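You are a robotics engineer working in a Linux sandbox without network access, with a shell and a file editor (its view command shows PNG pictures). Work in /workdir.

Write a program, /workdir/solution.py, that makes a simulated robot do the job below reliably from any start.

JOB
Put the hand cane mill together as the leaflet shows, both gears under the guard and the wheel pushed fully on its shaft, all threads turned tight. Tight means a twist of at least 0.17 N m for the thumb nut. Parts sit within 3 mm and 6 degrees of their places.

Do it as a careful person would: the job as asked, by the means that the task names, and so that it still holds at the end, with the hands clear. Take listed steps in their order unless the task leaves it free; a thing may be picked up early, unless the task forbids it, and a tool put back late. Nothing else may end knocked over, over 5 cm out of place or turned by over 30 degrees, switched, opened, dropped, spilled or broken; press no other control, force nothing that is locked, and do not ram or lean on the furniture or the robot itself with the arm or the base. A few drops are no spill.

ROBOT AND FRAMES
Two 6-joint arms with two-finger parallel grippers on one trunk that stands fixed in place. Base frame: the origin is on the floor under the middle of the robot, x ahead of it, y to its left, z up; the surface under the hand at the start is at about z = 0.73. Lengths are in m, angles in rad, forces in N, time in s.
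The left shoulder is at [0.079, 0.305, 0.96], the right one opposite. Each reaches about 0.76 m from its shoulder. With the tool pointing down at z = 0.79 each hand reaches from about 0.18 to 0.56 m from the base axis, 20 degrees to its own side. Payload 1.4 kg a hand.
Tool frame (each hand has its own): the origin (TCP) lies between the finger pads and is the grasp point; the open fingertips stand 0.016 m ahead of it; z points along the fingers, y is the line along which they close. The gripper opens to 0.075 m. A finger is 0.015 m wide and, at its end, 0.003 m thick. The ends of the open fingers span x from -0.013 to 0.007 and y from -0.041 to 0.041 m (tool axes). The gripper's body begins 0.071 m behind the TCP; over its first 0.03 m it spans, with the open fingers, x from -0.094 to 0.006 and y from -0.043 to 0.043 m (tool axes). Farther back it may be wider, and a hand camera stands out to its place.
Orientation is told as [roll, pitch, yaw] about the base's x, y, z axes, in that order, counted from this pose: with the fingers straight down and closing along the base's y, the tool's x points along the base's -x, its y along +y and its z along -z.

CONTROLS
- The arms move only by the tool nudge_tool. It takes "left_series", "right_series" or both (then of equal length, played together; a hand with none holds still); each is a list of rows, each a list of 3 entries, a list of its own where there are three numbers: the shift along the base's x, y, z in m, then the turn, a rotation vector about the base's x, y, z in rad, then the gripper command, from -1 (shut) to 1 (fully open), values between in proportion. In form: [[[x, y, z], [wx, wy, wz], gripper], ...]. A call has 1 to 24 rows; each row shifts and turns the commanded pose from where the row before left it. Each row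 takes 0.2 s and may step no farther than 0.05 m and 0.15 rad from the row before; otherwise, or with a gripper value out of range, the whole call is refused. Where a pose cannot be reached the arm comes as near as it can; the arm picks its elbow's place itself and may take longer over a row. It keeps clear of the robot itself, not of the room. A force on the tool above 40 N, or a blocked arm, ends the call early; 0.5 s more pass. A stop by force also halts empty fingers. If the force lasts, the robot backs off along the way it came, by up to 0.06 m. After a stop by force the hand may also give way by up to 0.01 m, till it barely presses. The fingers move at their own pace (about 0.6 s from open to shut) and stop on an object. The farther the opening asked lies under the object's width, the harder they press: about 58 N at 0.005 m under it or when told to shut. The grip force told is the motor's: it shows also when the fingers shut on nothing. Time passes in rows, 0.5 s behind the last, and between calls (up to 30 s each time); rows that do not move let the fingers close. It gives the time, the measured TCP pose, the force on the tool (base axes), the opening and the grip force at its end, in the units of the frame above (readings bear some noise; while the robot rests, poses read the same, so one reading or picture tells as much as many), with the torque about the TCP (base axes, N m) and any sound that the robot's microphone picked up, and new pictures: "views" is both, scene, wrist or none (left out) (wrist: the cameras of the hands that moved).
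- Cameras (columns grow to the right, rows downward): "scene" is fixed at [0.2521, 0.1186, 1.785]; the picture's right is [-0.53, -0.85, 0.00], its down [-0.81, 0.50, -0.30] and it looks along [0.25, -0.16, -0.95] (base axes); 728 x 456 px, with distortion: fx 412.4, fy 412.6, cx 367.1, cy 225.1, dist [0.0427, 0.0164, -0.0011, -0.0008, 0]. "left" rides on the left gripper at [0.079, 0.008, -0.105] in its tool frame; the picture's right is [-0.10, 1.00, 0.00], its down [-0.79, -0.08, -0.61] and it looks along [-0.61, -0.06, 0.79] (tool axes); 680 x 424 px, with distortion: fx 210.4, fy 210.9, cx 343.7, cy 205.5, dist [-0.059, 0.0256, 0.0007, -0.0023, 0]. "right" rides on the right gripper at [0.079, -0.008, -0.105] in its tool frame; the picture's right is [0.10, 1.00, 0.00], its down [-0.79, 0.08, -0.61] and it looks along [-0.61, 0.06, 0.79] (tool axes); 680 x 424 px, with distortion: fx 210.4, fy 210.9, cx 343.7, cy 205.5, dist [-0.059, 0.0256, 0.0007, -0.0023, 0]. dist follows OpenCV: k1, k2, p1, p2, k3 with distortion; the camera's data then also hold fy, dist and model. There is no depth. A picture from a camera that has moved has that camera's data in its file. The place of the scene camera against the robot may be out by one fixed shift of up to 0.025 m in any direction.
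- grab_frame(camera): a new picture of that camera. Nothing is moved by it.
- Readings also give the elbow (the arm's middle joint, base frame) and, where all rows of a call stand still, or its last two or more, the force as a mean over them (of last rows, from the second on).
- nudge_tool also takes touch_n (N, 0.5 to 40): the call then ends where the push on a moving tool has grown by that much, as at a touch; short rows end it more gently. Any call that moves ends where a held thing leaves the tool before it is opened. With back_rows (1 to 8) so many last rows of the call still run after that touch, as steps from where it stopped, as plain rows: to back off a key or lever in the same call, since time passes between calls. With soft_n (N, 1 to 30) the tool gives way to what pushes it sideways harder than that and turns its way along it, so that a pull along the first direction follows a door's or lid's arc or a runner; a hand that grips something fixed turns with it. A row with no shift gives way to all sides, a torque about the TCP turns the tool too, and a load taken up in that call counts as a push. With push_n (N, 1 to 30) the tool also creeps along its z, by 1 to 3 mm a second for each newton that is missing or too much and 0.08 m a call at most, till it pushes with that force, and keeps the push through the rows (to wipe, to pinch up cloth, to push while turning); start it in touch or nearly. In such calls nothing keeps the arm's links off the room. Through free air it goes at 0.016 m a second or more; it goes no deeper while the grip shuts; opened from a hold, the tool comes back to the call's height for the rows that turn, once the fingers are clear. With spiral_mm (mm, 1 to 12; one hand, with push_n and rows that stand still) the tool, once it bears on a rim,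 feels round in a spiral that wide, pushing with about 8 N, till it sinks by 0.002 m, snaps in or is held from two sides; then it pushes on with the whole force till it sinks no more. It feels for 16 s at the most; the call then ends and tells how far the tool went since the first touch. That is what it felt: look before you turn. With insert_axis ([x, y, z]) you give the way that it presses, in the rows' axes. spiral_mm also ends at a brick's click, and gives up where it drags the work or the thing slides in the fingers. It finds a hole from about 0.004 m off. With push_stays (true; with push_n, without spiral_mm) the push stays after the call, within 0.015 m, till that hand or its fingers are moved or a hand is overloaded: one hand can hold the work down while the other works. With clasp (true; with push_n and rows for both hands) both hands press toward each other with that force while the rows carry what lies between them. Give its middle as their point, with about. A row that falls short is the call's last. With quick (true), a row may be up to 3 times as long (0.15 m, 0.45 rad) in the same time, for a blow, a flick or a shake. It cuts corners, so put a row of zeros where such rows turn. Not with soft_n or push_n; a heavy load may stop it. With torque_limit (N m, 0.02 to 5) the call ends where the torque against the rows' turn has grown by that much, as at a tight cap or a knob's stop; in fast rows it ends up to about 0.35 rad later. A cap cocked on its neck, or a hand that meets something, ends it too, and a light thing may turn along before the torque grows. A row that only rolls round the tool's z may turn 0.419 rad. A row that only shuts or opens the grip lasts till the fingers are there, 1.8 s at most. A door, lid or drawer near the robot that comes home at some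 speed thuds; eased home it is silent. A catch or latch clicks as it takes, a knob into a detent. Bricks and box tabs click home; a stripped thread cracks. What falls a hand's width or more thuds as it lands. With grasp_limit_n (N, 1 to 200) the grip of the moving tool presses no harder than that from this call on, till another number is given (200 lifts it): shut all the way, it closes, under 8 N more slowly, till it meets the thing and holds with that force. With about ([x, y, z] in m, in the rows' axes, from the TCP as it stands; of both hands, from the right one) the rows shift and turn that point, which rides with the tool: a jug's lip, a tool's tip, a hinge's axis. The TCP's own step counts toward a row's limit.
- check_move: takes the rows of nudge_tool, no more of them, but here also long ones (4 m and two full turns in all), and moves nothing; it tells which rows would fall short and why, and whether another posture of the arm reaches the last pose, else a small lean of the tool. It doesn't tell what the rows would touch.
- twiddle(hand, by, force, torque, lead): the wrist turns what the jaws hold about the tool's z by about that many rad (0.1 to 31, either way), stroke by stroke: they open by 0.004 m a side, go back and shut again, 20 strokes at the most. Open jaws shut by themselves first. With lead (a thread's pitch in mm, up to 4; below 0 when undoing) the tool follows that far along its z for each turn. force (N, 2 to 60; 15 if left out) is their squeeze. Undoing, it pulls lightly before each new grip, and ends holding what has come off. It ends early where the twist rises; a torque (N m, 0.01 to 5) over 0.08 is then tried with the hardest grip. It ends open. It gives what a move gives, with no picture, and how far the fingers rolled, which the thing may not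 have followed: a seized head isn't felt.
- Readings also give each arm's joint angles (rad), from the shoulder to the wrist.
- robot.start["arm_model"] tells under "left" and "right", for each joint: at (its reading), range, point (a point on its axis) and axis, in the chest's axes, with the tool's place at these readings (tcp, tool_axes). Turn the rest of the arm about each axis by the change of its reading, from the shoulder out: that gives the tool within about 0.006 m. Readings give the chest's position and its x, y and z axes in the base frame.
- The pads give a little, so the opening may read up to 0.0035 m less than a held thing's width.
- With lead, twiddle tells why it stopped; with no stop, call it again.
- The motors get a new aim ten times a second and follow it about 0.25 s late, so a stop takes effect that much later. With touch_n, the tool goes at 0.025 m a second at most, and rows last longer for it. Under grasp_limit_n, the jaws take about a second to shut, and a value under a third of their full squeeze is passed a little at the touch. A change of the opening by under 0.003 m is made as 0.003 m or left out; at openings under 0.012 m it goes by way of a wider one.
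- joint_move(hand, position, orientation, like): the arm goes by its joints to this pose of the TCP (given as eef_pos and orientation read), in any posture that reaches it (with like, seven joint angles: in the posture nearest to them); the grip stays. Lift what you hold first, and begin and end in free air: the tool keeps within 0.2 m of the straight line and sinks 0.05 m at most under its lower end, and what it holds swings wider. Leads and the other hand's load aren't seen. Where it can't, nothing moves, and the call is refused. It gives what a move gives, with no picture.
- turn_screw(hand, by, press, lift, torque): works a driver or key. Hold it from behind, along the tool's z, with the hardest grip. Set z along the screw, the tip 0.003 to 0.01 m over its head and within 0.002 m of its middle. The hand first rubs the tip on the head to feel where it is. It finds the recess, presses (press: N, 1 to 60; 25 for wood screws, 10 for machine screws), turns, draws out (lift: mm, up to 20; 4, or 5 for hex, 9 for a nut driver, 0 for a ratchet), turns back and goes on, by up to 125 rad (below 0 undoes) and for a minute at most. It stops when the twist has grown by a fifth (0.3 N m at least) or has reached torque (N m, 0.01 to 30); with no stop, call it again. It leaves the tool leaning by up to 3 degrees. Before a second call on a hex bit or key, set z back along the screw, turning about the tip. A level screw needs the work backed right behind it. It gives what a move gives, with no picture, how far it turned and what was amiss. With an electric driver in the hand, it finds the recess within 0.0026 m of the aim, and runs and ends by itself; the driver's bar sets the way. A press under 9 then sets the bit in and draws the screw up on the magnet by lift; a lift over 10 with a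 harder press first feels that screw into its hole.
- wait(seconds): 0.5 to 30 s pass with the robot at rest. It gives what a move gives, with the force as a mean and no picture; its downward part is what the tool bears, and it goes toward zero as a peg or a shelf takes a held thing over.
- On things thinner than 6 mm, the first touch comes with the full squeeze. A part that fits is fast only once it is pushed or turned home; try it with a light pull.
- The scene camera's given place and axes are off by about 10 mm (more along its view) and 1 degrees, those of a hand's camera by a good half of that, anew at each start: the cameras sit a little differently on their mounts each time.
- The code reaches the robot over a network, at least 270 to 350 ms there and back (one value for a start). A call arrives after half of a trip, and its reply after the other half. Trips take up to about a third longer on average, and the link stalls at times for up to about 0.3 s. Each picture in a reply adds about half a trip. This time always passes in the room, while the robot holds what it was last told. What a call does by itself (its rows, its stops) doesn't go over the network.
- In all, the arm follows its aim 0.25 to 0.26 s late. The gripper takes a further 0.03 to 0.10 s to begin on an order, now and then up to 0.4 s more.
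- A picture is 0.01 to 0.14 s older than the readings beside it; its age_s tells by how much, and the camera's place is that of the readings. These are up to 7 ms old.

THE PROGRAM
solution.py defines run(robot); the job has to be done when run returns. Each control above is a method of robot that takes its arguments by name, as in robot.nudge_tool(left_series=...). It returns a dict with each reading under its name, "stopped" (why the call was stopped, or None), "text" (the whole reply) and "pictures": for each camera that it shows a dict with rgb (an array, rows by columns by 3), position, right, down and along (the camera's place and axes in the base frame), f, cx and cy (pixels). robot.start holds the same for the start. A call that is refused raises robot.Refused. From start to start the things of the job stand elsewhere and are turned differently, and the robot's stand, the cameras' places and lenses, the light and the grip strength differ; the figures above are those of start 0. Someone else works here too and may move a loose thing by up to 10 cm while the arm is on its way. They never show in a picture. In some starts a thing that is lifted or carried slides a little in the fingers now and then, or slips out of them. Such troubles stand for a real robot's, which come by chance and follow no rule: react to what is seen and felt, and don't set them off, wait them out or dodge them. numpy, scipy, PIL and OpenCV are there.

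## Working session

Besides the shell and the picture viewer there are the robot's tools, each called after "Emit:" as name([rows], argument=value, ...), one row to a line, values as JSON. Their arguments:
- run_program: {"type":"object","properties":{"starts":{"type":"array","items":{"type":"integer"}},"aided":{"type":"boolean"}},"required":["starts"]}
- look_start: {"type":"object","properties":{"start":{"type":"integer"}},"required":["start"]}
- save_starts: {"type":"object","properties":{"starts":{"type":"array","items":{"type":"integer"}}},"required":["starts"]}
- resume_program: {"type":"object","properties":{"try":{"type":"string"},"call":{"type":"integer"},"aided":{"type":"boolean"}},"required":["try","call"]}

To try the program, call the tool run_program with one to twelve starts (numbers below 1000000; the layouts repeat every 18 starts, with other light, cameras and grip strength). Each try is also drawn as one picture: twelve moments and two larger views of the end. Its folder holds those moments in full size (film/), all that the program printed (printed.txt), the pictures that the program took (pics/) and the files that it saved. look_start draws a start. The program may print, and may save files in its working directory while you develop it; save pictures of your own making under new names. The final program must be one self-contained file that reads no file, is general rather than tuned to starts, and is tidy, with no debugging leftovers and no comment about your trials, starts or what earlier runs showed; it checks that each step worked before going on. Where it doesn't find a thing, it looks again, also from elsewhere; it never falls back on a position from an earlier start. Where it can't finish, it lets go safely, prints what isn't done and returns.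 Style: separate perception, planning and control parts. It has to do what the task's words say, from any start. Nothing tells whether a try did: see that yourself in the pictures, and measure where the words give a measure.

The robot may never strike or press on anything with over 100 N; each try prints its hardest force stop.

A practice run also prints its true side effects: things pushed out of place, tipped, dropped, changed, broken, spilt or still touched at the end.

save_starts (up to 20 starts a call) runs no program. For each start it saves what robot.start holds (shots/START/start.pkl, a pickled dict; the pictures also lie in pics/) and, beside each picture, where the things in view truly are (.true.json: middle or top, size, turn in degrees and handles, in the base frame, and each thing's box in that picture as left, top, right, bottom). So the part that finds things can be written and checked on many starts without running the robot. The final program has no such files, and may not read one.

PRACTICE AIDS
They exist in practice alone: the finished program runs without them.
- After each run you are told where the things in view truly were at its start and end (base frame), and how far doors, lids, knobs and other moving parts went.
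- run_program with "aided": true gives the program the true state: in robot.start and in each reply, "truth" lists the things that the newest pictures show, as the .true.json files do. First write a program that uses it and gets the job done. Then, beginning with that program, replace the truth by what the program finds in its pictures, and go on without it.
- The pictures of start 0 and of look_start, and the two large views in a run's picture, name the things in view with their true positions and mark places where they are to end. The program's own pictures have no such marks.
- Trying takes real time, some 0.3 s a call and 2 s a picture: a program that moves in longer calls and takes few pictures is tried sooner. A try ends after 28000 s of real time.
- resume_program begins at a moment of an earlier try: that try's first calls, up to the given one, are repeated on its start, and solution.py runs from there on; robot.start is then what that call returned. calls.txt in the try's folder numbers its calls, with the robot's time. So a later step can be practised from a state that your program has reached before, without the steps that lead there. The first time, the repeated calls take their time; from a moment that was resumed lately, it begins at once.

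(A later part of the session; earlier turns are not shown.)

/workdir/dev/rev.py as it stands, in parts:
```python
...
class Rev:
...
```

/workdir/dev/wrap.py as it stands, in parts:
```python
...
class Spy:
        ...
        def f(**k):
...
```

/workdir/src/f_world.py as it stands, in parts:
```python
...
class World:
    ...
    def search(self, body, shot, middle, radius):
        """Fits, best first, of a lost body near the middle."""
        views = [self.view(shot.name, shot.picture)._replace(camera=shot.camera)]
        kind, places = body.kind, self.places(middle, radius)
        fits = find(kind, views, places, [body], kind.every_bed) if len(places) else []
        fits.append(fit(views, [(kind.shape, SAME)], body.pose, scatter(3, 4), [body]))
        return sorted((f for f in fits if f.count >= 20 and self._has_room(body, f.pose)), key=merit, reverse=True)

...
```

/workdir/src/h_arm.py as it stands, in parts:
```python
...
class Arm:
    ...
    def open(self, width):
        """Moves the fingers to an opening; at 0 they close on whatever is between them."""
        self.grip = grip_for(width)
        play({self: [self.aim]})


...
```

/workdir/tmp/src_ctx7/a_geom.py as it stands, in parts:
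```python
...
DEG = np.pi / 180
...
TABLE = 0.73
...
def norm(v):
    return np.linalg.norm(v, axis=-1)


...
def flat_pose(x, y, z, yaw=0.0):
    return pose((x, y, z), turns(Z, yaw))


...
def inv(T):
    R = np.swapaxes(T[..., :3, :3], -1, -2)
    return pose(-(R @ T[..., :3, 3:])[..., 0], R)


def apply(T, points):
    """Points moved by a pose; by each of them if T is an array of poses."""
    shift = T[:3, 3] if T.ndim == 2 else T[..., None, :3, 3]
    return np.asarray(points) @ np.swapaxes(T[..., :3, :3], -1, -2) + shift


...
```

```bash
cd /workdir && awk '$1>=268 && $1<=352' runs/022_start17/log.txt | sed -E 's/(lef|rig)[0-9]:[0-9\/]+ //g; s/ +/ /g; s/\[ /[/g' | cut -c1-150
```

```text
268 look right fra0:63/364 jui8:71/373 *hal11:64/77
269 > r 5 p [255.2 -6. 759.6] lag [-0.3 -0.9 0. ] [-0.4 0.1 0.1] F [-0.9 -1.8 1. ] w 43.7
270 look right fra0:65/356 jui8:72/478 *hal11:63/95
271 > r 5 p [255.3 -7.4 758. ] lag [-0.4 0.4 -0.4] [0.4 -0.3 0. ] F [-0.4 0.1 1.4] w 43.7
272 > r 5 p [254.7 -7.3 757.6] lag [0.2 0.4 0. ] [0.1 0. 0. ] F [1. -0.5 0.6] w 43.7
273 > r 1 p [255.2 -7.3 757.2] lag [-0.4 0.2 0.4] [0. 0. 0.] F [0.5 0.2 1.7] w 22.6
274 > r 6 p [255.2 -7.5 768.7] lag [0. 0.1 1.8] [0.1 -0.1 0. ] F [-1. -0.5 -1.4] w 22.6
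275 > r 6 p [255. -7.6 795.6] lag [0.2 0.2 1.6] [0. 0.2 -0. ] F [1.2 0.5 -2.9] w 22.6
276 look right fra0:65/377 jui8:70/324 *hal11:69/95
276 deliver right half bearing 
276 insert right half bearing 
277 MOVED half bearing [386. 60. 898.] [373. 47. 918.] tilt 3
278 > r 27 p [382.2 53.8 905.8] lag [1.8 -0.3 0. ] [0.3 -0.5 -0.1] F [-0.9 -1. -0.6] w 22.6
279 look right fra0:75/295 gea9:70/95 sho7:64/38 fee10:56/98 dou4:52/71 hal3:46/37 hal5:55/32 jui8:78/51 *hal11:61/93
280 > r 5 p [382.9 54.2 907.6] lag [1. -0.7 -1.7] [0.4 -0.1 0.1] F [0. 0. -0.4] w 22.6
281 > r 5 p [384.8 52.8 904.9] lag [-0.9 0.8 1. ] [0.1 0.1 0.1] F [-0.4 0.1 0.1] w 22.6
282 > r 5 p [383.7 53.9 906.2] lag [0.3 -0.3 -0.3] [0.1 0.2 0. ] F [-0.1 0.6 0.2] w 22.6
282 _enter right half bearing 
283 > r 6 p [384.5 52.8 892.2] lag [-0.5 0.7 -0.7] [0. 0.1 0.1] F [-0.9 -0.2 0.6] w 22.6
284 > r 5 p [383.9 53.8 891.1] lag [0.1 -0.3 0.4] [-0.1 -0. -0.2] F [-0.4 -0.3 -1. ] w 22.6
285 > r 5 p [383.8 53.7 891.5] lag [0.2 -0.2 -0. ] [-0.1 -0. -0.2] F [1.2 0.7 0.1] w 22.6
286 look right fra0:76/245 gea9:64/98 sho7:60/31 fee10:60/96 jui8:71/108 dou4:54/62 hal3:49/33 hal5:50/28 *hal11:67/84
287 > r 5 p [383.6 53.5 890.8] lag [0.5 -0. 0.7] [-0. 0.2 -0.2] F [0.5 0.3 -0.5] w 22.6
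288 > r 5 p [384.2 53.8 892.6] lag [-0.2 -0.3 -1. ] [-0.1 0. 0.1] F [-1.2 0.4 0.1] w 22.6
289 > r 5 p [384.5 53.7 892.2] lag [-0.4 -0.2 -0.7] [0. -0.1 0.1] F [0.1 0.6 0.9] w 22.6
290 > r 5 p [383.9 53.4 890.3] lag [0.2 0.1 1.3] [0.1 -0.3 0. ] F [-0.4 -0.6 0.9] w 22.6
291 look right fra0:72/247 gea9:63/95 sho7:53/31 jui8:72/109 fee10:59/94 dou4:50/62 hal3:54/36 hal5:56/27 *hal11:67/84
292 > r 5 p [384.1 53.8 891.8] lag [-0.1 -0.4 -0.2] [0. -0. 0.1] F [-0.5 -0.4 -0.3] w 22.6
293 look right fra0:73/252 gea9:64/97 sho7:59/32 fee10:62/98 jui8:73/105 dou4:54/63 hal3:48/33 hal5:48/28 *hal11:64/84
294 > r 2 p [383.8 53.1 887.6] lag [0.3 0.4 -0.5] [0. -0. 0.1] F [0.1 -0.7 -0.2] w 22.6
295 > r 2 p [384.1 53.4 884.1] lag [-0.1 0.1 -1.4] [-0. 0. 0.1] F [-4.3 -4.8 4.8] w 22.6
296 > r 3 p [385.1 55.2 882.3] lag [-1.1 -1.7 -6.3] [-0.7 0.8 -0.1] F [-11.9 -14.7 14.2] w 22.6
297 > r 7 p [384.8 54.1 892.7] lag [-0.8 -0.6 0.9] [-0.2 0.3 -0.1] F [0.3 -0.1 -3. ] w 22.6
298 > r 5 p [384.5 53.6 892.2] lag [-0.5 -0.1 -0.6] [0.1 0. -0.1] F [-1.4 -1. -0.5] w 22.6
299 > r 5 p [384.6 54.1 892.1] lag [-0.6 -0.6 -0.5] [0.1 0. -0.1] F [0. 0. -0.6] w 22.6
300 > r 5 p [384.1 53.5 891.9] lag [-0.1 0. -0.3] [0.1 0. -0.1] F [-0.2 0.2 -0.2] w 22.6
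301 look right fra0:73/245 gea9:64/97 sho7:54/31 fee10:59/94 jui8:72/106 dou4:54/67 hal3:57/36 hal5:52/28 *hal11:63/85U
301 _glance half_bearing11 [0. 0. -5.9] 
301 inspect [387.7 57.1 875.7] 0.09 
302 > l 15 p [377.6 106.7 948. ] lag [1.7 -1.2 3.1] [-0.3 -0.2 0.2] F [-1.6 -0.1 -0.5] w 75.1
303 look left fra0:63/441 jui8:69/155 sho7:62/39 hal11:53/52U han17:55/121 fee10:54/22 hal5:17/22 thu6:84/33
303 triangulate [-0.2 0.3 0.8 3.6 -0.2 0.4]
304 > l 15 p [249.9 429. 969.1] lag [-1.2 1. 1.5] [0.1 0.1 -0.3] F [0. -0.8 -0.7] w 75.1
305 > r 5 p [384. 53.7 891.4] lag [0.4 -0.2 -0.3] [-0.2 0.2 0. ] F [0. 0.3 -0.2] w 22.6
306 > r 5 p [384.6 52.9 890.3] lag [-0.2 0.6 0.8] [0.2 -0.2 0.1] F [-1.4 -0.2 0.8] w 22.6
307 > r 5 p [384.7 53.1 890.2] lag [-0.3 0.4 0.9] [-0.1 0.1 0.1] F [-0.1 -0.8 0.6] w 22.6
308 > r 5 p [384.2 54.4 890.2] lag [0.2 -0.9 0.9] [-0.1 0.1 0. ] F [0.4 -0.8 0.2] w 22.6
309 look right fra0:73/247 gea9:63/96 jui8:71/120 sho7:66/35 fee10:54/92 dou4:51/64 hal3:55/35 hal5:49/26 *hal11:67/79
310 > r 5 p [385.5 54. 891.1] lag [-1. -0.3 -0.1] [0.3 0. -0. ] F [-0.1 -0.2 -0.6] w 22.6
311 > r 5 p [385.5 52.7 891.7] lag [-1. 1. -0.6] [0.2 0. 0.1] F [-0.1 0.6 -0.4] w 22.6
312 > r 5 p [384.8 54.4 891.6] lag [-0.2 -0.7 -0.5] [0.1 0.1 -0.1] F [0.2 0.5 1. ] w 22.6
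313 > r 5 p [383.6 53.8 890.5] lag [1. -0.1 0.6] [0.1 0. -0.1] F [0.7 0.4 0.4] w 22.6
314 look right fra0:73/248 gea9:63/91 jui8:68/126 sho7:65/37 fee10:58/89 dou4:50/65 hal3:46/37 hal5:47/29 *hal11:66/77
315 > r 5 p [385. 53.4 891.5] lag [-0.4 0.3 -0.5] [-0.1 0. -0. ] F [-1.3 -1.3 -1.2] w 22.6
316 > r 5 p [384.8 53.9 891.1] lag [-0.2 -0.2 -0.1] [0. -0.1 -0.1] F [-0.4 -1.6 -0.5] w 22.6
317 look right fra0:74/249 gea9:65/91 jui8:71/122 sho7:61/36 fee10:58/88 dou4:48/68 hal3:49/36 hal5:51/28 *hal11:66/78
318 > r 2 p [383.6 54.2 887.7] lag [1.2 -0.4 -1.2] [-0.2 -0. 0.1] F [0.4 -0.1 0.3] w 22.6
319 > r 2 p [384.6 55.1 885. ] lag [0.1 -1.4 -3. ] [-0.6 0.4 0.1] F [-1.2 -1.4 1.2] w 22.6
320 > r 3 p [385. 55.7 882.7] lag [-0.3 -2. -7.4] [-0.7 1.2 -0.4] F [-8.8 -12.4 13.2] w 22.6
321 > r 7 p [385.1 54.7 891.5] lag [-0.3 -0.9 1.4] [-0.3 0.3 -0.4] F [0.1 0.3 -3.9] w 22.6
322 > r 5 p [384.4 54.2 891.6] lag [0.4 -0.4 -0.7] [-0.2 -0. -0.2] F [-0.4 0.3 0.1] w 22.6
323 > r 5 p [384.8 54.9 890.9] lag [0. -1.1 0. ] [-0.2 -0.1 -0.2] F [-0.3 -0.1 0. ] w 22.6
324 > r 5 p [384.3 53.8 890.6] lag [0.4 -0. 0.4] [0.1 -0.1 0.1] F [0.5 0.9 0.1] w 22.6
325 > r 5 p [384.5 54. 891.1] lag [0.2 -0.2 -0.1] [0.1 -0.1 0.1] F [0.7 -0.7 -0.2] w 22.6
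326 look right fra0:74/248 gea9:63/92 jui8:69/126 sho7:62/39 fee10:61/87 dou4:53/64 hal3:49/37 hal5:46/29 *hal11:70/78U
326 _glance half_bearing11 [0. 0. -5.9] 
326 inspect [387.9 57.8 875.9] 0.09 
327 > l 23 p [378.4 107.4 948.3] lag [1.1 -1.4 3.1] [-0.1 -0.3 -0.6] F [2.7 1. 1.7] w 75.1
328 look left fra0:68/389 jui8:72/208 lon15:61/60 hal11:45/89U han17:68/151 top16:71/72 dou12:54/39
328 triangulate [0.2 -0. -0. -0.3 -0.1 -0.6]
329 > l 23 p [248.2 430.8 967.4] lag [0.4 -0.6 3.1] [0.1 0.2 0.3] F [1.1 -0.7 -1.3] w 75.1
330 > r 5 p [384.9 53.5 890.8] lag [-0.2 0.3 0.2] [-0.2 0. 0.2] F [-0.9 -0.2 -0.4] w 22.6
331 > r 5 p [385.3 53.4 891.3] lag [-0.6 0.4 -0.3] [-0.2 0. 0.2] F [-0.3 -0.7 0.1] w 22.6
332 > r 5 p [383.9 53.9 890.5] lag [0.8 -0.1 0.5] [-0. -0.1 0.1] F [-0.6 -0.4 0.1] w 22.6
333 > r 5 p [385. 54.6 892. ] lag [-0.3 -0.8 -1. ] [-0.1 -0. 0. ] F [-0.5 -1.1 0. ] w 22.6
334 look right fra0:73/250 gea9:63/97 jui8:71/118 sho7:62/35 fee10:58/90 dou4:51/68 hal3:51/35 hal5:49/28 *hal11:68/78
335 > r 5 p [384.7 53.4 890.6] lag [0.1 0.5 0.3] [0. -0.1 -0. ] F [-0.3 -0.5 -0.4] w 22.6
336 > r 5 p [384.1 54.8 890.9] lag [0.7 -0.9 -0. ] [0.1 -0.1 -0.1] F [0.9 0.4 -0.5] w 22.6
337 > r 5 p [385. 53.5 890.5] lag [-0.2 0.4 0.4] [0. -0.1 -0. ] F [0.3 -0.3 0.7] w 22.6
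338 > r 5 p [384.8 54.7 890.6] lag [-0.1 -0.8 0.3] [-0.1 0. -0.1] F [0.4 0.2 1.4] w 22.6
339 look right fra0:71/249 gea9:64/93 jui8:70/126 sho7:62/34 fee10:59/90 dou4:49/67 hal3:50/34 hal5:51/29 *hal11:68/78
340 > r 5 p [385.4 53.9 891.3] lag [-0.5 0. -0.4] [-0.3 0. -0.1] F [-0.9 -0.5 -0.4] w 22.6
341 > r 5 p [385.9 54.1 890.9] lag [-1. -0.2 0. ] [-0.3 0. -0.1] F [-0.5 0.2 0. ] w 22.6
342 > r 5 p [384.2 54.2 890.5] lag [0.6 -0.3 0.4] [0.1 0.3 -0.1] F [-0.1 0.1 0.5] w 22.6
343 > r 5 p [385.9 53.4 891.5] lag [-1. 0.5 -0.6] [0. 0.1 -0. ] F [-2.2 -1.6 -0.8] w 22.6
344 look right fra0:74/250 gea9:62/94 jui8:69/116 sho7:64/32 fee10:58/91 dou4:48/65 hal3:53/31 hal5:46/29 *hal11:66/79
345 > r 2 p [383.5 54.9 887.5] lag [1.4 -0.9 -1.1] [0.1 0.3 -0. ] F [-0.4 -0.7 0. ] w 22.6
346 > r 2 p [385.3 55.2 884.4] lag [-0.4 -1.2 -2.4] [-0.1 0.6 0. ] F [-1.4 -0.2 2.7] w 22.6
347 > r 3 p [385.8 55.4 877.7] lag [-0.9 -1.4 -2.4] [0.1 0.9 -0.4] F [-3.4 -3.9 3.5] w 22.6
348 > r 3 p [385. 55.7 873.1] lag [-0.1 -1.7 -4.6] [-0.1 1. -0.5] F [-8.3 -10.9 10.4] w 22.6
349 > r 8 p [385.6 54.2 891.8] lag [-0.7 -0.2 1.2] [0.2 0.3 -0. ] F [-0.6 0.1 -4. ] w 22.6
349 TROUBLE _enter the half bearing does not go into its seat
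350 > r 6 p [382.8 54.2 903.3] lag [0.9 -0.4 2.9] [0.6 -0.5 0.1] F [2. 1.3 -1.8] w 22.6
350 TROUBLE insert the half bearing does not go into its seat
350 TROUBLE deliver the half bearing does not go into its seat
350 recover 
350 deliver right half bearing 
350 set_down right 
351 MOVED half bearing [253. 0. 781.] [258. -215. 777.] tilt 87
352 > r 27 p [252.3 -227.4 792.1] lag [-2.8 -2.5 -2.1] [-0.2 0.5 -0.8] F [-1. 0.1 -1.2] w 22.6
```

```bash
cd /workdir && cat src/b_models.py
```

```text
# ======================================================================================
# Models of the kit, of the robot and of the job (millimetres)
# ======================================================================================
NONE, BLUE, BRASS, RED, YELLOW, BLACK, STEEL, WOOD, WHITE = range(9)
TRAY_FLOOR = 6 * MM
FRAME_BASE = 15.9 * MM
HALF_TURNS = {name: turns(axis, np.pi) for name, axis in zip('xyz', (X, Y, Z))}


def frame_shape():
    """The rollers lie along x, the wheel goes at +x, the guard at -x and the chute at -y."""
    base = np.vstack([box(-100 + i, 100 - i, -85 + i, 85 - i, 4.7 + j, 15.9 - j)
                      for i, j in ((0, 2), (0.15, 1.23), (0.59, 0.59), (1.23, 0.15), (2, 0))])
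    side = [block(45.2, 61.1, 15.5, 33.1, 15.9, 137.2, 1.4, 4.4), block(45.2, 61.1, -33.1, -15.5, 15.9, 137.2, 1.4, 4.4),
            box(45.2, 61.1, -15.5, 15.5, 15.9, 42.1), box(-30.1, 30.1, 51.7, 55.8, 15.9, 21.9)]
    side += [np.array([[x, k * y, z] for x in (49.1, 57.2) for y, z in ((33.1, 15.9), (60, 15.9), (33.1, 85.2))])
             for k in (1, -1)]
    rest = [box(-12.1, 12.1, -83.2, -59, 15.9, 34), block(-83.7, -64, -27.4, 27.4, 15.9, 29.4, 1.9, 6),
            box(-94.4, -90.9, -31, 31, 15.9, 26)]
    studs = [lathe([(3, 137.2), (3, 159)], at=(k * 53.1, k * 24, 0), sides=16) for k in (1, -1)]
    return Shape(painted(BLUE, [base] + side + [turned(v, np.pi) for v in side] + rest) + painted(STEEL, studs),
                 [box(-5.3, 5.3, -76.4, -65.8, 15.9, 34)])


def bearing_shape(height, grooves):
    h = height / 2
    solids = [box(-8.44, 8.44, -14.85, 14.85, -h, h), box(8.44, 11.28, -19.87, 19.87, -h, h),
              box(-11.28, -8.44, -19.87, 19.87, -h, h)]
    groove = lathe([(7.57, -11.28), (7.57, 11.28)], axis=0, at=(0, 0, h), arc=(np.pi, 2 * np.pi))
    return Shape(painted(BRASS, solids), [groove, turned(groove, np.pi, X)][:grooves])


def roller_shape(long):
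    steel = [lathe([(22.7, -40), (22.7, 40)], axis=0, sides=32), lathe([(6.95, -68.5), (6.95, -40)], axis=0),
             lathe([(6.95, 40), (6.95, 68)], axis=0)]
    if long:
        steel.append(lathe([(7, 68), (7, 92), (5, 95)], axis=0, sides=6))
    return Shape(painted(STEEL, steel) + [(lathe([(24.5, -77.7), (24.5, -68.5)], axis=0, sides=32), BLACK)])


def plate_shape():
    return Shape(painted(BLUE, [box(-63.1, 63.1, -33, 33, 0, 7.8), box(-23.3, 23.3, -5.45, 5.45, 7.8, 22.2)]),
                 [lathe([(3.7, 0), (3.7, 7.8)], at=(k * 53.1, k * 24, 0), sides=16) for k in (1, -1)])


def nut_shape():
    return Shape(painted(RED, [lathe([(7.9, 0), (7.9, 11)]), lathe([(12.35, 11), (12.35, 26.3)])]),
                 [lathe([(3.1, 0), (3.1, 26.3)], sides=16)])


def guard_shape():
    walls = [box(-11, -8, -31, 31, 0, 129), box(-8, 11, -31, -28, 0, 129), box(-8, 11, 28, 31, 0, 129),
             box(-8, 11, -28, 28, 126, 129)]
    return Shape(painted(YELLOW, walls) + [(lathe([(5.8, 129), (5.8, 143.6)], at=(-2.4, 0, 0)), BLACK)])


def chute_shape():
    return Shape(painted(STEEL, [box(-5, 5, -5, 5, 0, 60.5), box(-17.6, 17.6, -22, 40, 60.5, 62.7),
                                 box(-17.6, -15.6, -22, 40, 62.7, 78), box(15.6, 17.6, -22, 40, 62.7, 78)]))


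def wheel_shape():
    a = np.arange(16) * np.pi / 8
    section = np.c_[56.2 + 5.85 * np.cos(a), 0 * a, 5.85 + 5.85 * np.sin(a)]
    rim = [turned(np.vstack([section, turned(section, 10 * DEG)]), i * 10 * DEG) for i in range(36)]
    spokes = [turned(lathe([(4, 10.5), (4, 56.2)], axis=0, at=(0, 0, 5.85), sides=16), i * 60 * DEG) for i in range(6)]
    handle = lathe([(7.7, 10.3), (9, 51.7), (6, 58.1)], at=(52.1, 0, 0))
    return Shape(painted(RED, rim + spokes + [lathe([(12.5, 0), (12.5, 24)])]) + [(handle, WOOD)],
                 [lathe([(7.1, 0), (7.1, 24)], sides=6)])


def tray_shape(roller_x, stands):
    wood, cuts = [], []
    for x in (roller_x - 53.1, roller_x + 53.1):
        wood += [box(x - 4.8, x + 4.8, -49, -21, 6, 29), box(x - 4.8, x + 4.8, -49, -43, 29, 37.7),
                 box(x - 4.8, x + 4.8, -27, -21, 29, 37.7)]
    if stands:
        wood += [box(85.5, 110.5, -52.7, -27.7, 6, 21.7), box(66.8, 82.5, 68.6, 123.4, 6, 17.8),
                 box(54, 56.7, 64.2, 127.8, 6, 15.8)]
        cuts = [box(92.5, 103.5, -45.7, -34.7, 6, 21.7)]
    return Shape(painted(WHITE, basin(150, 165.1, 11.2, 4, 6, 13.1)) + painted(WOOD, wood), cuts, step=2.5)


Grip = namedtuple('Grip', 'centre axis width cost')


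def grips(xs, ys, zs, axis, width, cost=0.0):
    """Places where the fingers can close along axis, on a grid of centres."""
    return [Grip(np.array(c, float) * MM, axis, width * MM, cost) for c in itertools.product(xs, ys, zs)]


def round_grips(centres, spin, width, cost=0.0):
    """Places where the fingers can close on a round body from any side."""
    across = X if spin[0] == 0 else Y
    return [Grip(np.array(c, float) * MM, turns(spin, a) @ across, width * MM, cost)
            for c in centres for a in np.arange(0, 180, 15) * DEG]


class Kind:
    """What is known of one kind of thing: its shape, mass, grips, symmetries and the sides it can lie on."""

    def __init__(self, name, shape, mass=0.0, grips=(), twins=(), spin=None, beds=(), odd_beds=()):
        self.name, self.shape, self.mass, self.grips, self.spin = name, shape, mass, grips, spin
        self.twins = pose(R=np.array([np.eye(3)] + [HALF_TURNS[axis] for axis in twins]))
        if spin is not None:
            self.twins = pose(R=turns(spin, np.arange(24) * 15 * DEG))
        self.beds = [self._lying_on(down) for down in beds]
        self.every_bed = self.beds + [self._lying_on(down) for down in odd_beds]
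        self.paint = shape.paints[0]

    def _lying_on(self, down):
        """The pose on the plane z = 0, with the middle over the origin, on the face that looks most nearly down."""
        faces = ConvexHull(self.shape.vertices).equations
        face = faces[np.argmax(faces[:, :3] @ np.asarray(down, float))]
        R = aligning(face[:3], -Z)
        return pose(np.r_[-(R @ self.shape.middle)[:2], -face[3]], R)


def bearing_kind(name, height, grooves, twins, beds):
    levels = np.linspace(5 - height / 2, height / 2 - 5, 3 if height < 30 else 5)
    places = (grips([0], [0], levels, X, 22.6) + grips([0], [-9, 9], levels, X, 22.6, 0.3)
              + grips([0], [0], levels, Y, 39.7, 1.5) + grips([0], [-11, 11], [0], Z, height, 1.0))
    return Kind(name, bearing_shape(height, grooves), height * 0.005, places, twins, beds=beds)


def roller_kind(name, long):
    places = round_grips([(0, 0, 0), (-7, 0, 0)], X, 45) + round_grips([(7, 0, 0), (-14, 0, 0)], X, 45, 0.5)
    return Kind(name, roller_shape(long), 0.5, places, spin=X, odd_beds=[(0.02, 0, -1)])


FRAME = Kind('frame', frame_shape(), 2.2, odd_beds=[-Z], grips=(
    grips([-53.1, 53.1], [-24.3, 24.3], [112], X, 16) + grips([-53.1, 53.1], [-24.3, 24.3], [112], Y, 17.6)))
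HALF = bearing_kind('half bearing', 23.6, 1, 'z', [-Z, Z, X, Y])
DOUBLE = bearing_kind('double bearing', 45.7, 2, 'xyz', [-Z, X, Y])
SHORT = roller_kind('short roller', False)
LONG = roller_kind('long roller', True)
PAN = Kind('juice pan', Shape(painted(STEEL, basin(42.2, 49.5, 8, 1.3, 2.5, 19.4, 3.3))), 0.1, twins='z', beds=[-Z, Z],
           grips=grips([-41.3, 41.3], [-32, -16, 0, 16, 32], [12, 15], X, 2) + grips([0], [-48.6, 48.6], [12, 15], Y, 2))
PLATE = Kind('top plate', plate_shape(), 0.6, twins='z', beds=[-Z], odd_beds=[(0, 0.46, 0.89)], grips=(
    grips([-8, 0, 8], [0], [18.5, 20, 21.5], Y, 10.9) + grips([-20, 0, 20], [0], [6], Y, 66, 1.0)))
NUT = Kind('thumb nut', nut_shape(), 0.01, spin=Z, beds=[-Z, Z], odd_beds=[(1, 0, -0.4)], grips=(
    round_grips([(0, 0, 18)], Z, 24.7) + grips([0], [0], [13], Z, 26.3, 1.0)))
GUARD = Kind('gear guard', guard_shape(), 0.1, beds=[-Z, -X, X, Y, -Y], grips=(
    round_grips([(-2.4, 0, 137.5), (-2.4, 0, 140)], Z, 11.6) + grips([0], [0], [70, 100, 120], Y, 62, 0.3)
    + grips([0], [-26, 26], [70, 100, 122], X, 22, 0.6)))
CHUTE = Kind('feed chute', chute_shape(), 0.05, beds=[(0, 1, -0.58), (0, -1, -0.28), (1, 0, -0.21), (-1, 0, -0.21)],
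             odd_beds=[Z, X, -X], grips=(
    grips([0], [-12, 0, 12, 26], [69], X, 35.2) + grips([0], [0], [32, 44], X, 10, 0.7)
    + grips([0], [0], [32, 44], Y, 10, 0.7) + grips([-14, 14], [-12, 9, 30], [69.2], Z, 17.5, 0.7)
    + grips([-12, 12], [9], [66], Y, 62, 1.2)))
WHEEL = Kind('hand wheel', wheel_shape(), 0.25, beds=[-Z], odd_beds=[(-0.4, 0, 0.9)], grips=(
    round_grips([(0, 0, 18), (0, 0, 20.5)], Z, 25) + round_grips([(52.1, 0, 45)], Z, 17.6, 2.5)))
LEFT_TRAY = Kind('left tray', tray_shape(-40.2, True), odd_beds=[-Z])
RIGHT_TRAY = Kind('right tray', tray_shape(-15, False), odd_beds=[-Z])

# The trays' compartments: where the parts are looked for first.
KIT = {LEFT_TRAY: [(HALF, mm_pose(100, -113.5, 17.9)), (DOUBLE, mm_pose(35, -113.5, 28.9)),
                   (HALF, mm_pose(-30, -113.5, 17.9, HALF_TURNS['x'])), (NUT, mm_pose(-95, -113.5, 6)),
                   (SHORT, mm_pose(-40.2, -35, 36.3)), (PAN, mm_pose(-65, 80, 6)), (GUARD, mm_pose(71, 96, 6)),
                   (CHUTE, mm_pose(98, -40.2, 6))],
       RIGHT_TRAY: [(HALF, mm_pose(-100, -113.5, 17.9)), (DOUBLE, mm_pose(-35, -113.5, 28.9)),
                    (HALF, mm_pose(30, -113.5, 17.9, HALF_TURNS['x'])), (NUT, mm_pose(94.5, -113.5, 6)),
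                    (LONG, mm_pose(-15, -35, 36.3, turns(X, 22 * DEG))),
                    (PLATE, mm_pose(84, 80, 6, turns(Z, 90 * DEG))), (WHEEL, mm_pose(-58, 85, 6, turns(Z, 150 * DEG)))]}

# The hand, in the tool's frame. A finger is given by its sections: z, front x, back x, inner y, outer y.
FINGER_SECTIONS = [(8.6, 9.2, -1.9, -1.2, 1.3), (-16.1, 8.6, -24.8, -0.6, 6.0), (-39.1, 8.9, -43.5, 0, 16.0),
                   (-52.4, 8.6, -66.4, 0, 21.3), (-58.1, 9.1, -88.5, 0, 22.5), (-64.8, 9.1, -88.5, 0, 22.5)]
PAD = np.array([0, 0, 6]) * MM
FINGERTIP = np.array([2, 0, 15]) * MM
EYE = np.array([79, 0, -105]) * MM
FULL_OPENING = 0.075


def finger_shape(side, sections):
    rings = [box(back, front, side * inner, side * outer, z, z)[::2] for z, front, back, inner, outer in sections]
    return Shape(painted(BLACK, [np.vstack(pair) for pair in zip(rings, rings[1:])]))


FINGERS = [finger_shape(side, FINGER_SECTIONS) for side in (1, -1)]
FINGER_BLADES = [finger_shape(side, FINGER_SECTIONS[:4]) for side in (1, -1)]
FINGER_HULLS = [finger_shape(side, [(15, 7, -3, 0, 3), (8.6, 9.2, -10.4, 0, 3.3)]
                             + [(z, front, max(1.16 * z - 20.4, -88.5), 0, outer) for z, front, _, _, outer in FINGER_SECTIONS[1:]])
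                for side in (1, -1)]
PALM = Shape(painted(BLACK, [box(-93, 6, -43, 43, -90, -71), box(-90, 9, -30, 30, -71, -59),
                             box(-92, -72, -20, 20, -112, -90), lathe([(29, -90), (29, -195)], at=(-44, 0, 0), sides=16)]))
CAMERA_STALK = Shape(painted(BLACK, [box(-16, 80, -12, 12, -138, -120), box(66, 106, -26, 26, -138, -96)]))
ARM_LINKS = [Shape(painted(WHITE, [lathe([(50, -45), (50, 310)], sides=8)])),
             Shape(painted(WHITE, [lathe([(62, -45), (62, 60), (42, 250)], sides=8)])),
             Shape(painted(BLACK, [lathe([(37, -42), (37, 42)], axis=1, sides=8), box(-90, -20, -33, 33, 0, 108)]))]
TRUNK = Shape(painted(BLACK, [box(0, 178, -560, 560, 790, 912)]
                      + [lathe([(85, 912), (85, 990)], at=(60, y, 0), sides=8) for y in (-305, 305)]))
MAST = Shape(painted(BLACK, [box(-60, 70, -60, 60, 912, 1400)]))


def hand_solids(tool, opening, fingers=FINGERS):
    return [(shape, tool @ pose(Y * side * opening / 2)) for shape, side in zip(fingers, (1, -1))] + [(PALM, tool)]


# The leaflet: each part's seat in the frame. A part comes in by way of lead, meets the seat's mouth depth before it is
# home, and is let go at one of the offsets in release (the first is best), as the fingers do not fit everywhere.
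# The hand may lean by lean degrees at most. A nut stands proud of its seat until it is screwed down.
Seat = namedtuple('Seat', 'kind pose lead depth release lean proud', defaults=[[(0, 0, 0)], 180, 0])
UP_SIDE_DOWN = HALF_TURNS['x']
ON_SHAFT = mm_pose(68, 0, 0, np.c_[Y, Z, X]) @ pose(R=turns(Z, np.arange(6) * 60 * DEG))
THREAD_PITCH, NUT_TORQUE = 1.0, 0.28
SLIDES = [(0, 0, 0), (0, 0, 6), (0, 0, 12), (0, 0, 18)]
LEAFLET = [Seat(PAN, mm_pose(0, 0, 15.9), [(0, 105, 24), (0, 92, 12), (0, 45, 11)], 0, [(0, 22, 8), (0, 34, 8)]),
           Seat(HALF, mm_pose(53.1, 0, 53.9), [(0, 0, 112)], 95.1, SLIDES),
           Seat(HALF, mm_pose(-53.1, 0, 53.9), [(0, 0, 112)], 95.1, SLIDES),
           Seat(SHORT, mm_pose(0, 0, 65.5), [(0, 0, 105)], 22, [(0, 0, 0), (0, 0, 4), (0, 0, 8)]),
           Seat(DOUBLE, mm_pose(53.1, 0, 88.8), [(0, 0, 88)], 71.2, SLIDES[:2]),
           Seat(DOUBLE, mm_pose(-53.1, 0, 88.8), [(0, 0, 88)], 71.2, SLIDES[:2]),
           Seat(LONG, mm_pose(0, 0, 111.5), [(0, 0, 60)], 22),
           Seat(HALF, mm_pose(53.1, 0, 123.7, UP_SIDE_DOWN), [(0, 0, 42)], 25.3, [(0, 0, 12), (0, 0, 15)]),
           Seat(HALF, mm_pose(-53.1, 0, 123.7, UP_SIDE_DOWN), [(0, 0, 42)], 25.3, [(0, 0, 12), (0, 0, 15)]),
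           Seat(PLATE, mm_pose(0, 0, 137.2), [(0, 0, 38)], 21.8),
           Seat(NUT, mm_pose(53.1, 24, 145), [(0, 0, 30)], 14, lean=2, proud=6),
           Seat(NUT, mm_pose(-53.1, -24, 145), [(0, 0, 30)], 14, lean=2, proud=6),
           Seat(CHUTE, mm_pose(0, -71.1, 15.9), [(0, -22, 32), (0, 0, 24)], 18.1),
           Seat(GUARD, mm_pose(-77.8, 0, 15.9), [(-34, 0, 22), (0, 0, 19)], 13.5),
           Seat(WHEEL, mm_pose(68, 0, 111.5, turns(Y, 90 * DEG)), [(42, 0, 0)], 27)]
```

```bash
cd /workdir && for s in 11 13 15 17; do echo == $s; grep -nE "route|pick |TROUBLE (_enter|travel|settle|insert|deliver)" runs/022_start$s/log.txt | sed -E 's/ +/ /g' | grep -B3 -A0 "TROUBLE" | cut -c1-150 | head -20; done
```

```text
== 11
233:144 pick juice_pan8 left w2 g[-41.3 -36. 19.5] z[ 0 67 -74] to [340. 300. 730.] 
268:171 route L 1.2
269:171 pick juice_pan8 left w2 g[ -1.2 -48.6 20.9] z[ 21 0 -98] seat 
300:197 TROUBLE insert the left arm has not got where it was sent
301:197 TROUBLE deliver the left arm has not got where it was sent
--
320:207 pick juice_pan8 left w2 g[ 41.3 -33.2 20.9] z[ 0 21 -98] seat 
400:264 route R 2.1
401:264 pick half_bearing11 right w23 g[ 0. -13.5 10.8] z[ 0 74 -67] seat 
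484:335 TROUBLE _enter the half bearing does not go into its seat
486:336 TROUBLE insert the half bearing does not go into its seat
487:336 TROUBLE deliver the half bearing does not go into its seat
== 13
262:159 pick juice_pan8 left w2 g[ 41.3 -35.5 19.9] z[ 0 59 -81] to [340. 410. 730.] 
303:191 route L 1.2
304:191 pick juice_pan8 left w2 g[ 0.6 48.6 21. ] z[-10 0 -99] seat 
336:218 TROUBLE insert the left arm has not got where it was sent
337:218 TROUBLE deliver the left arm has not got where it was sent
--
357:229 pick juice_pan8 left w2 g[-41.3 33.2 20.9] z[ 0 -21 -98] seat 
437:286 route R 2.1
438:286 pick half_bearing11 right w23 g[ 0. -13.5 10.8] z[ 0 74 -67] seat 
536:372 TROUBLE _enter the half bearing does not go into its seat
538:373 TROUBLE insert the half bearing does not go into its seat
539:373 TROUBLE deliver the half bearing does not go into its seat
== 15
233:145 pick juice_pan8 left w2 g[ 0.6 48.6 21. ] z[-10 0 -99] seat 
348:231 route R 2.1
349:231 pick half_bearing11 right w23 g[ 0. -13.5 10.8] z[ 0 74 -67] seat 
470:340 TROUBLE _enter the half bearing does not go into its seat
472:341 TROUBLE insert the half bearing does not go into its seat
473:341 TROUBLE deliver the half bearing does not go into its seat
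--
1806:1382 pick feed_chute10 left w35 g[ 0. 10.8 74.9] z[ 0 21 -98] seat 
1881:1443 route LL 7.0
1882:1443 pick gear_guard9 left w22 g[ 0. -30. 74.5] z[ 0 67 -74] to [290. 420. 730.] 
1893:1453 TROUBLE pick the gear guard is not where it was
== 17
199:129 pick juice_pan8 left w2 g[ 0.6 -48.6 21. ] z[-10 0 -99] seat 
272:180 route R 2.1
273:180 pick half_bearing11 right w23 g[ 0. -13.5 10.8] z[ 0 74 -67] seat 
357:252 TROUBLE _enter the half bearing does not go into its seat
359:253 TROUBLE insert the half bearing does not go into its seat
360:253 TROUBLE deliver the half bearing does not go into its seat
376:261 route R 1.8
377:261 pick half_bearing11 right w23 g[ 0. -5.5 9.2] z[ 0 91 -41] seat 
476:349 TROUBLE _enter the half bearing does not go into its seat
478:350 TROUBLE insert the half bearing does not go into its seat
479:350 TROUBLE deliver the half bearing does not go into its seat
499:363 route R 3.3
500:363 pick half_bearing11 right w23 g[ 0. -5.5 9.2] z[ 0 91 -41] seat 
627:476 TROUBLE _enter the half bearing does not go into its seat
631:477 TROUBLE insert the half bearing does not go into its seat
632:477 TROUBLE deliver the half bearing does not go into its seat
642:478 TROUBLE deliver a move ended early (stopped in row 11 (right hand): the force on the tool passed its limit at 44 N (the readings are from afte
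649:479 TROUBLE deliver a move ended early (stopped in row 4 (right hand): the force on the tool passed its limit at 48 N (the readings are from after
656:480 TROUBLE deliver a move ended early (stopped in row 9 (right hand): the force on the tool passed its limit at 47 N (the readings are from after
663:481 TROUBLE deliver a move ended early (stopped in row 7 (right hand): the force on the tool passed its limit at 40 N (the readings are from after
```

```bash
cd /workdir && cat > tmp/enters.py <<'E'
import sys,glob,re
for d in sorted(sum([glob.glob(f'runs/{p}*') for p in sys.argv[1:]],[])):
    try: L=open(d+'/log.txt').read().split('\n')
    except: continue
    pick=None;step=None;out=[]
    for i,l in enumerate(L):
        s=re.sub(' +',' ',l).replace('[ ','[')
        w=s.split(' ')
        if len(w)<2: continue
        if w[1]=='CHECKPOINT': step=w[2]
        if w[1]=='pick': pick=' '.join(w[3:])
        if w[1]=='_enter' and 'bearing' in s:
            c0=int(w[0]);fail=False;gl=0
            for m in L[i+1:]:
                m=re.sub(' +',' ',m);v=m.split(' ')
                if '_glance' in m: gl+=1
                if 'TROUBLE _enter' in m: fail=True;break
                if 'let_go' in m: break
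            out.append(f"  {step} {pick.replace(' seat','')} n={int(v[0])-c0} gl{gl} {'FAIL' if fail else ''}")
    print(d);print('\n'.join(o for o in out if o.split()[0] in('1','2')))
E
python tmp/enters.py 020 021 022
```

```text
runs/020_start1
  1 right w23 g[0. -13.5 10.8] z[0 74 -67]  n=33 gl0 
  2 left w23 g[0. -11.4 12.3] z[0 41 -91]  n=19 gl0 
runs/020_start14
  1 left w23 g[-0. 13. 11.3] z[0 -67 -74]  n=20 gl0 
  2 left w23 g[-0. 12.5 11.7] z[0 -59 -81]  n=24 gl0 
runs/020_start15
  1 right w23 g[0. -13.5 10.8] z[0 74 -67]  n=86 gl2 
  2 left w23 g[-0. 0. 12.8] z[0 0 -100]  n=29 gl0 
runs/020_start2
  1 right w23 g[0. -13.5 10.8] z[0 74 -67]  n=25 gl0 
  2 left w23 g[-0. 11.4 12.3] z[0 -41 -91]  n=24 gl0 
runs/020_start3

runs/020_start4

runs/020_start6
  1 right w23 g[0. -13.5 10.8] z[0 74 -67]  n=48 gl1 
  2 left w23 g[-0. 0. 12.8] z[0 0 -100]  n=59 gl1 
runs/020_start7
  1 right w23 g[0. -13.5 10.8] z[0 74 -67]  n=17 gl0 
  2 left w23 g[-0. 0. 12.8] z[0 0 -100]  n=19 gl0 
runs/021_start11

runs/021_start13
  1 right w23 g[0. -13. 11.3] z[0 67 -74]  n=31 gl0 
  2 left w23 g[-0. -7.8 12.7] z[0 -21 -98]  n=22 gl0 
runs/021_start14
  1 left w23 g[0. -13. 11.3] z[0 67 -74]  n=33 gl0 
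  2 left w23 g[-0. 12.5 11.7] z[0 -59 -81]  n=25 gl0 
runs/021_start15
  1 right w23 g[0. -13.5 10.8] z[0 74 -67]  n=57 gl1 
  2 left w23 g[-0. 0. 12.8] z[0 0 -100]  n=24 gl0 
runs/021_start2
  1 right w23 g[0. -13.5 10.8] z[0 74 -67]  n=34 gl0 
  2 left w23 g[-0. 11.4 12.3] z[0 -41 -91]  n=32 gl0 
runs/021_start3
  1 right w23 g[0. -13.5 10.8] z[0 74 -67]  n=43 gl1 
  2 left w23 g[0. -12.5 11.7] z[0 59 -81]  n=33 gl0 
runs/021_start4
  1 left w23 g[0. -13. 11.3] z[0 67 -74]  n=24 gl0 
  2 left w23 g[0. -0. 12.8] z[0 0 -100]  n=23 gl0 
runs/021_start6
  1 right w23 g[0. -13.5 10.8] z[0 74 -67]  n=23 gl0 
  2 left w23 g[-0. 0. 12.8] z[0 0 -100]  n=20 gl0 
runs/022_start0
  1 right w23 g[0. -13.5 10.8] z[0 74 -67]  n=20 gl0 
  2 left w23 g[0. -0. 12.8] z[0 0 -100]  n=19 gl0 
runs/022_start11
  1 right w23 g[0. -13.5 10.8] z[0 74 -67]  n=52 gl2 FAIL
  1 left w23 g[0. -13. 4.5] z[0 67 -74]  n=142 gl3 
  2 left w23 g[-0. 0. 12.8] z[0 0 -100]  n=22 gl0 
runs/022_start13
  1 right w23 g[0. -13.5 10.8] z[0 74 -67]  n=68 gl2 FAIL
  1 right w23 g[0. -5.5 9.2] z[0 91 -41]  n=38 gl0 
  2 left w23 g[-0. -7.8 12.7] z[0 -21 -98]  n=22 gl0 
runs/022_start15
  1 right w23 g[0. -13.5 10.8] z[0 74 -67]  n=86 gl2 FAIL
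  1 right w23 g[0. -5.5 9.2] z[0 91 -41]  n=35 gl0 
  2 left w23 g[-0. 12.5 11.7] z[0 -59 -81]  n=39 gl0 
runs/022_start17
  1 right w23 g[0. -13.5 10.8] z[0 74 -67]  n=55 gl2 FAIL
  1 right w23 g[0. -5.5 9.2] z[0 91 -41]  n=67 gl2 FAIL
  1 right w23 g[0. -5.5 9.2] z[0 91 -41]  n=95 gl2 FAIL
runs/022_start2
  1 right w23 g[0. -13.5 10.8] z[0 74 -67]  n=35 gl0 
  2 left w23 g[-0. 13. 11.3] z[0 -67 -74]  n=35 gl0 
runs/022_start4
  1 right w23 g[0. -13.5 10.8] z[0 74 -67]  n=25 gl0 
  2 left w23 g[0. -0. 12.8] z[0 0 -100]  n=28 gl0 
runs/022_start6
  1 right w23 g[0. -13.5 10.8] z[0 74 -67]  n=23 gl0 
  2 left w23 g[-0. 13.5 10.8] z[0 -74 -67]  n=53 gl1 
```

```bash
cd /workdir && cat > tmp/jam.py <<'E'
exec(open('/workdir/dev/rev.py').read())
import sys
np.set_printoptions(precision=1,suppress=True,linewidth=200)
R=Rev(sys.argv[1]);a,b=int(sys.argv[2]),int(sys.argv[3]);side=sys.argv[4] if len(sys.argv)>4 else 'right'
for r in R.moves:
    if a<=r['call']<=b and r['reply'].get('truth'):
        T=r['reply']['truth'];f=[t for t in T if t['name']=='cane mill frame'][0];TF=flat_pose(*f['centre'][:2],TABLE,f['yaw']*DEG)
        hb=[t for t in T if t['name']=='half bearing' and norm(apply(inv(TF),t['centre'])[:2])<.09]
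        F=np.array(r['reply'][side+'_ft_force'])@TF[:3,:3]
        if abs(F).max()>3 or '-v' in sys.argv: print(r['call'],np.array(f['centre'])*1e3,f['yaw'],[(apply(inv(TF),t['centre'])*1e3,round(t['yaw']-f['yaw'],1),t['tilt'],np.array(t['size'])*1e3) for t in hb],'F',F)
print(hb[0] if hb else '')
E
python tmp/jam.py 022_start17 282 350; python tmp/jam.py 022_start17 292 297 right -v
```

```text
295 [347.  92. 809.] -40.0 [(array([ 53.3,   0.3, 144. ]), -1.0, 0, array([23., 40., 24.]))] F [-0.2 -6.4  4.8]
296 [348.  93. 809.] -40.0 [(array([ 53.3,   0.3, 143. ]), -1.0, 1, array([23., 40., 24.]))] F [  0.3 -18.9  14.2]
320 [348.  93. 809.] -40.0 [(array([ 53.4,   1.7, 143. ]), -1.0, 3, array([23., 40., 24.]))] F [  1.2 -15.2  13.2]
321 [348.  93. 809.] -40.0 [(array([ 53.3,   0.3, 150. ]), -1.0, 5, array([23., 40., 24.]))] F [-0.1  0.3 -3.9]
347 [348.  93. 809.] -40.0 [(array([ 54.,   1., 137.]), -1.0, 5, array([23., 40., 24.]))] F [-0.1 -5.2  3.5]
348 [348.  93. 809.] -40.0 [(array([ 53.3,   0.3, 133. ]), -1.0, 4, array([23., 40., 24.]))] F [  0.6 -13.7  10.4]
349 [348.  90. 809.] -41.0 [(array([ 51.9,   2.7, 150. ]), 0.0, 5, array([23., 40., 24.]))] F [-0.5 -0.3 -4. ]
{'name': 'half bearing', 'centre': [0.388, 0.058, 0.892], 'size': [0.023, 0.04, 0.024], 'yaw': -41.0, 'tilt': 1, 'foot_top_z': [0.88, 0.905]}
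292 [347.  92. 809.] -40.0 [(array([ 52.6,   1.1, 151. ]), -1.0, 1, array([23., 40., 24.]))] F [-0.1 -0.6 -0.3]
294 [347.  92. 809.] -40.0 [(array([ 52.5,  -0.3, 147. ]), -1.0, 1, array([23., 40., 24.]))] F [ 0.5 -0.5 -0.2]
295 [347.  92. 809.] -40.0 [(array([ 53.3,   0.3, 144. ]), -1.0, 0, array([23., 40., 24.]))] F [-0.2 -6.4  4.8]
296 [348.  93. 809.] -40.0 [(array([ 53.3,   0.3, 143. ]), -1.0, 1, array([23., 40., 24.]))] F [  0.3 -18.9  14.2]
297 [348.  93. 809.] -40.0 [(array([ 53.3,   0.3, 151. ]), -1.0, 0, array([23., 40., 24.]))] F [ 0.3  0.1 -3. ]
{'name': 'half bearing', 'centre': [0.389, 0.059, 0.881], 'size': [0.023, 0.04, 0.024], 'yaw': -41.0, 'tilt': 0, 'foot_top_z': [0.869, 0.894]}
```

```bash
cd /workdir && cat > tmp/forces.py <<'E'
import sys,glob,re,numpy as np
np.set_printoptions(precision=1,suppress=True,linewidth=200)
for d in sorted(sum([glob.glob(f'runs/{p}*') for p in sys.argv[1:]],[])):
    A=[];B=[]
    for l in open(d+'/log.txt'):
        m=re.search(r'> (\w) (\d+) p \[(.*?)\] lag \[(.*?)\] \[(.*?)\] F \[(.*?)\]',l)
        if m:
            F=np.array(m[6].split(),float);lag=np.array(m[4].split(),float)
            if m[2]=='5': A.append(np.linalg.norm(F[:2]))
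            if m[2] in '23': B.append(np.linalg.norm(F[:2]))
    print(d,'settle',np.percentile(A,[50,90,99,100]),'advance',len(B),np.percentile(B,[50,75,90,99]))
E
python tmp/forces.py 022 021; awk '$1>=440 && $1<=480' runs/022_start17/log.txt | sed -E 's/(lef|rig)[0-9]:[0-9\/]+ //g; s/ +/ /g; s/\[ /[/g' | grep -v " r 5 " | cut -c1-130
```

```text
runs/021_start11 settle [0.8 2.2 4.  4.6] advance 14 [2.1 3.  3.5 3.8]
runs/021_start13 settle [1.  2.8 4.6 6.7] advance 233 [0.9 1.5 2.6 4.5]
runs/021_start14 settle [1.1 3.1 4.5 5.1] advance 152 [1.1 1.7 2.8 4.8]
runs/021_start15 settle [1.1 3.  4.3 5.1] advance 121 [ 1.   1.8  2.9 14.2]
runs/021_start2 settle [1.  2.5 4.5 7.6] advance 144 [0.8 1.6 2.9 5.6]
runs/021_start3 settle [1.2 3.  4.5 5.6] advance 170 [1.1 2.  3.2 7.8]
runs/021_start4 settle [1.1 3.  4.4 5.9] advance 184 [0.9 1.6 2.8 5.8]
runs/021_start6 settle [1.  3.3 4.6 5.6] advance 122 [0.9 2.  3.1 7.4]
runs/022_start0 settle [ 1.1  3.1  8.  14. ] advance 145 [1.1 2.  3.3 5.4]
runs/022_start11 settle [ 0.9  2.2  4.8 10.5] advance 209 [ 1.4  2.7  4.  13.3]
runs/022_start13 settle [ 1.   2.8  5.3 10.1] advance 193 [ 1.   2.3  3.7 14.7]
runs/022_start15 settle [1.1 2.8 4.2 5.4] advance 219 [ 1.   2.   3.4 13.5]
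runs/022_start17 settle [0.8 2.1 5.  6.7] advance 61 [ 2.1  6.4 15.2 20.8]
runs/022_start2 settle [1.1 2.9 5.2 7.4] advance 145 [1.  2.3 3.8 6.5]
runs/022_start4 settle [1.1 3.  5.2 6.2] advance 190 [1.2 2.1 3.3 6. ]
runs/022_start6 settle [1.  2.8 5.2 6.3] advance 357 [0.9 1.5 2.6 6.5]
444 look right fra0:75/244 jui8:67/135 gea9:66/92 sho7:62/39 fee10:66/88 dou4:56/65 hal3:51/40 hal5:52/27 *hal11:71/76U
444 _glance half_bearing11 [0. 0. -5.9] 
444 inspect [388.5 57.9 876.2] 0.09 
445 > l 23 p [378.3 106.3 949. ] lag [1.8 -0.3 2.7] [-0.1 -0.3 -0.4] F [-3. 0.5 -0.6] w 75.1
446 look left fra0:69/395 jui8:70/205 lon15:62/57 hal11:47/82U han17:70/151 top16:73/69 dou12:57/36
446 triangulate [0.1 0.1 -0. -0.6 0.5 -0.2]
447 > l 23 p [250.3 431.2 967.4] lag [-1.3 -0.4 2. ] [0.3 0.2 0.3] F [0. 0.2 -0.7] w 75.1
452 look right fra0:74/242 gea9:62/93 jui8:65/132 sho7:57/40 fee10:60/90 dou4:50/64 hal3:48/37 hal5:43/27 *hal11:68/75
457 look right fra0:68/247 jui8:68/134 gea9:66/91 sho7:56/39 fee10:55/90 dou4:50/65 hal3:53/41 hal5:54/26 *hal11:68/75
462 look right fra0:72/244 gea9:66/92 jui8:67/128 sho7:63/40 fee10:61/88 dou4:54/65 hal3:53/39 hal5:53/26 *hal11:74/75
463 > r 2 p [386. 54.9 884.7] lag [-0. -0.8 -0.6] [0. 0. -0.2] F [-0.1 -0.3 0.7] w 22.6
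464 > r 2 p [385.9 55.3 882.9] lag [-0. -1.2 -3.4] [0. 0. -0.2] F [-8.5 -8.4 8.9] w 22.6
465 > r 6 p [385.5 55.1 888.8] lag [0.5 -1. 1.8] [-0. -0. -0.3] F [0. 0.3 -4.1] w 22.6
470 look right fra0:73/244 jui8:69/137 gea9:66/91 sho7:57/39 fee10:61/89 dou4:50/63 hal3:46/40 hal5:53/26 *hal11:72/75
471 > r 2 p [386.7 53.7 884. ] lag [-0.6 0.1 0.1] [-0. -0.1 0.1] F [-1.1 -0.2 -0.4] w 22.6
472 > r 2 p [386.1 54. 881.3] lag [-0.1 -0.2 -1.7] [0. 0. -0.2] F [-2.5 -2.6 3.9] w 22.6
473 > r 3 p [385.7 53.8 874.9] lag [0.3 0. -1.9] [0.1 0.1 -0.2] F [-5.3 -6.8 5.8] w 22.6
474 > r 3 p [385.2 54. 870.1] lag [0.8 -0.2 -3.8] [-0.1 0.3 -0.4] F [-9.2 -10.3 9.8] w 22.6
475 > r 3 p [386. 54.5 865.7] lag [0. -0.7 -6.1] [-0.5 0.6 -0.6] F [-13.5 -15.7 13.6] w 22.6
476 MOVED cane mill frame [350. 90. 810.] [346. 81. 809.] tilt 0
476 MOVED juice pan [349. 91. 757.] [346. 82. 756.] tilt 0
476 > r 10 p [379.9 44.5 871.4] lag [6.3 9.2 19.4] [2.5 -2.8 1. ] F [1.8 2.6 -13.6] w 22.6
476 TROUBLE _enter the half bearing does not go into its seat
477 MOVED cane mill frame [346. 81. 809.] [346. 73. 809.] tilt 0
477 MOVED juice pan [346. 82. 756.] [345. 74. 756.] tilt 0
477 > r 8 p [377.4 35.5 880.4] lag [7.5 17.9 23.5] [5.2 -4.4 3.1] F [-5.8 -7.6 2. ] w 22.6
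477 TROUBLE insert the half bearing does not go into its seat
477 TROUBLE deliver the half bearing does not go into its seat
477 recover 
477 deliver right half bearing 
477 set_down right 
478 MOVED cane mill frame [346. 73. 809.] [352. 24. 809.] tilt 0
478 MOVED juice pan [345. 74. 756.] [351. 25. 756.] tilt 0
478 MOVED half bearing [383. 36. 869.] [392. -11. 865.] tilt 10
478 !! nudge_tool stopped in row 11 (right hand): the force on the tool passed its limit at 44 N (the readings are from after the 
478 > r 19 p [391.5 -15.2 873.2] lag [0. -0. -0.] [-0. -0. -0.] F [-8.8 -6.9 17.4] w 22.6
478 TROUBLE set_down a move ended early (stopped in row 11 (right hand): the force on the tool passed its limit at 44 N (the readi
478 TROUBLE deliver a move ended early (stopped in row 11 (right hand): the force on the tool passed its limit at 44 N (the readin
478 recover 
478 deliver right half bearing 
478 set_down right 
479 !! nudge_tool stopped in row 4 (right hand): the force on the tool passed its limit at 48 N (the readings are from after the s
479 > r 15 p [390.5 -14.3 863.6] lag [0. -0. -0.] [-0. -0. -0.] F [0.8 2. -7. ] w 22.6
479 TROUBLE set_down a move ended early (stopped in row 4 (right hand): the force on the tool passed its limit at 48 N (the readin
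479 TROUBLE deliver a move ended early (stopped in row 4 (right hand): the force on the tool passed its limit at 48 N (the reading
479 recover 
479 deliver right half bearing 
479 set_down right 
480 !! nudge_tool stopped in row 9 (right hand): the force on the tool passed its limit at 47 N (the readings are from after the s
480 > r 17 p [390.3 -10.1 841. ] lag [0.1 -0.2 -0. ] [-0. -0. -0.1] F [-7.2 -6.4 16.7] w 26.3
480 TROUBLE set_down a move ended early (stopped in row 9 (right hand): the force on the tool passed its limit at 47 N (the readin
480 TROUBLE deliver a move ended early (stopped in row 9 (right hand): the force on the tool passed its limit at 47 N (the reading
480 recover 
480 deliver right half bearing 
480 set_down right 
```

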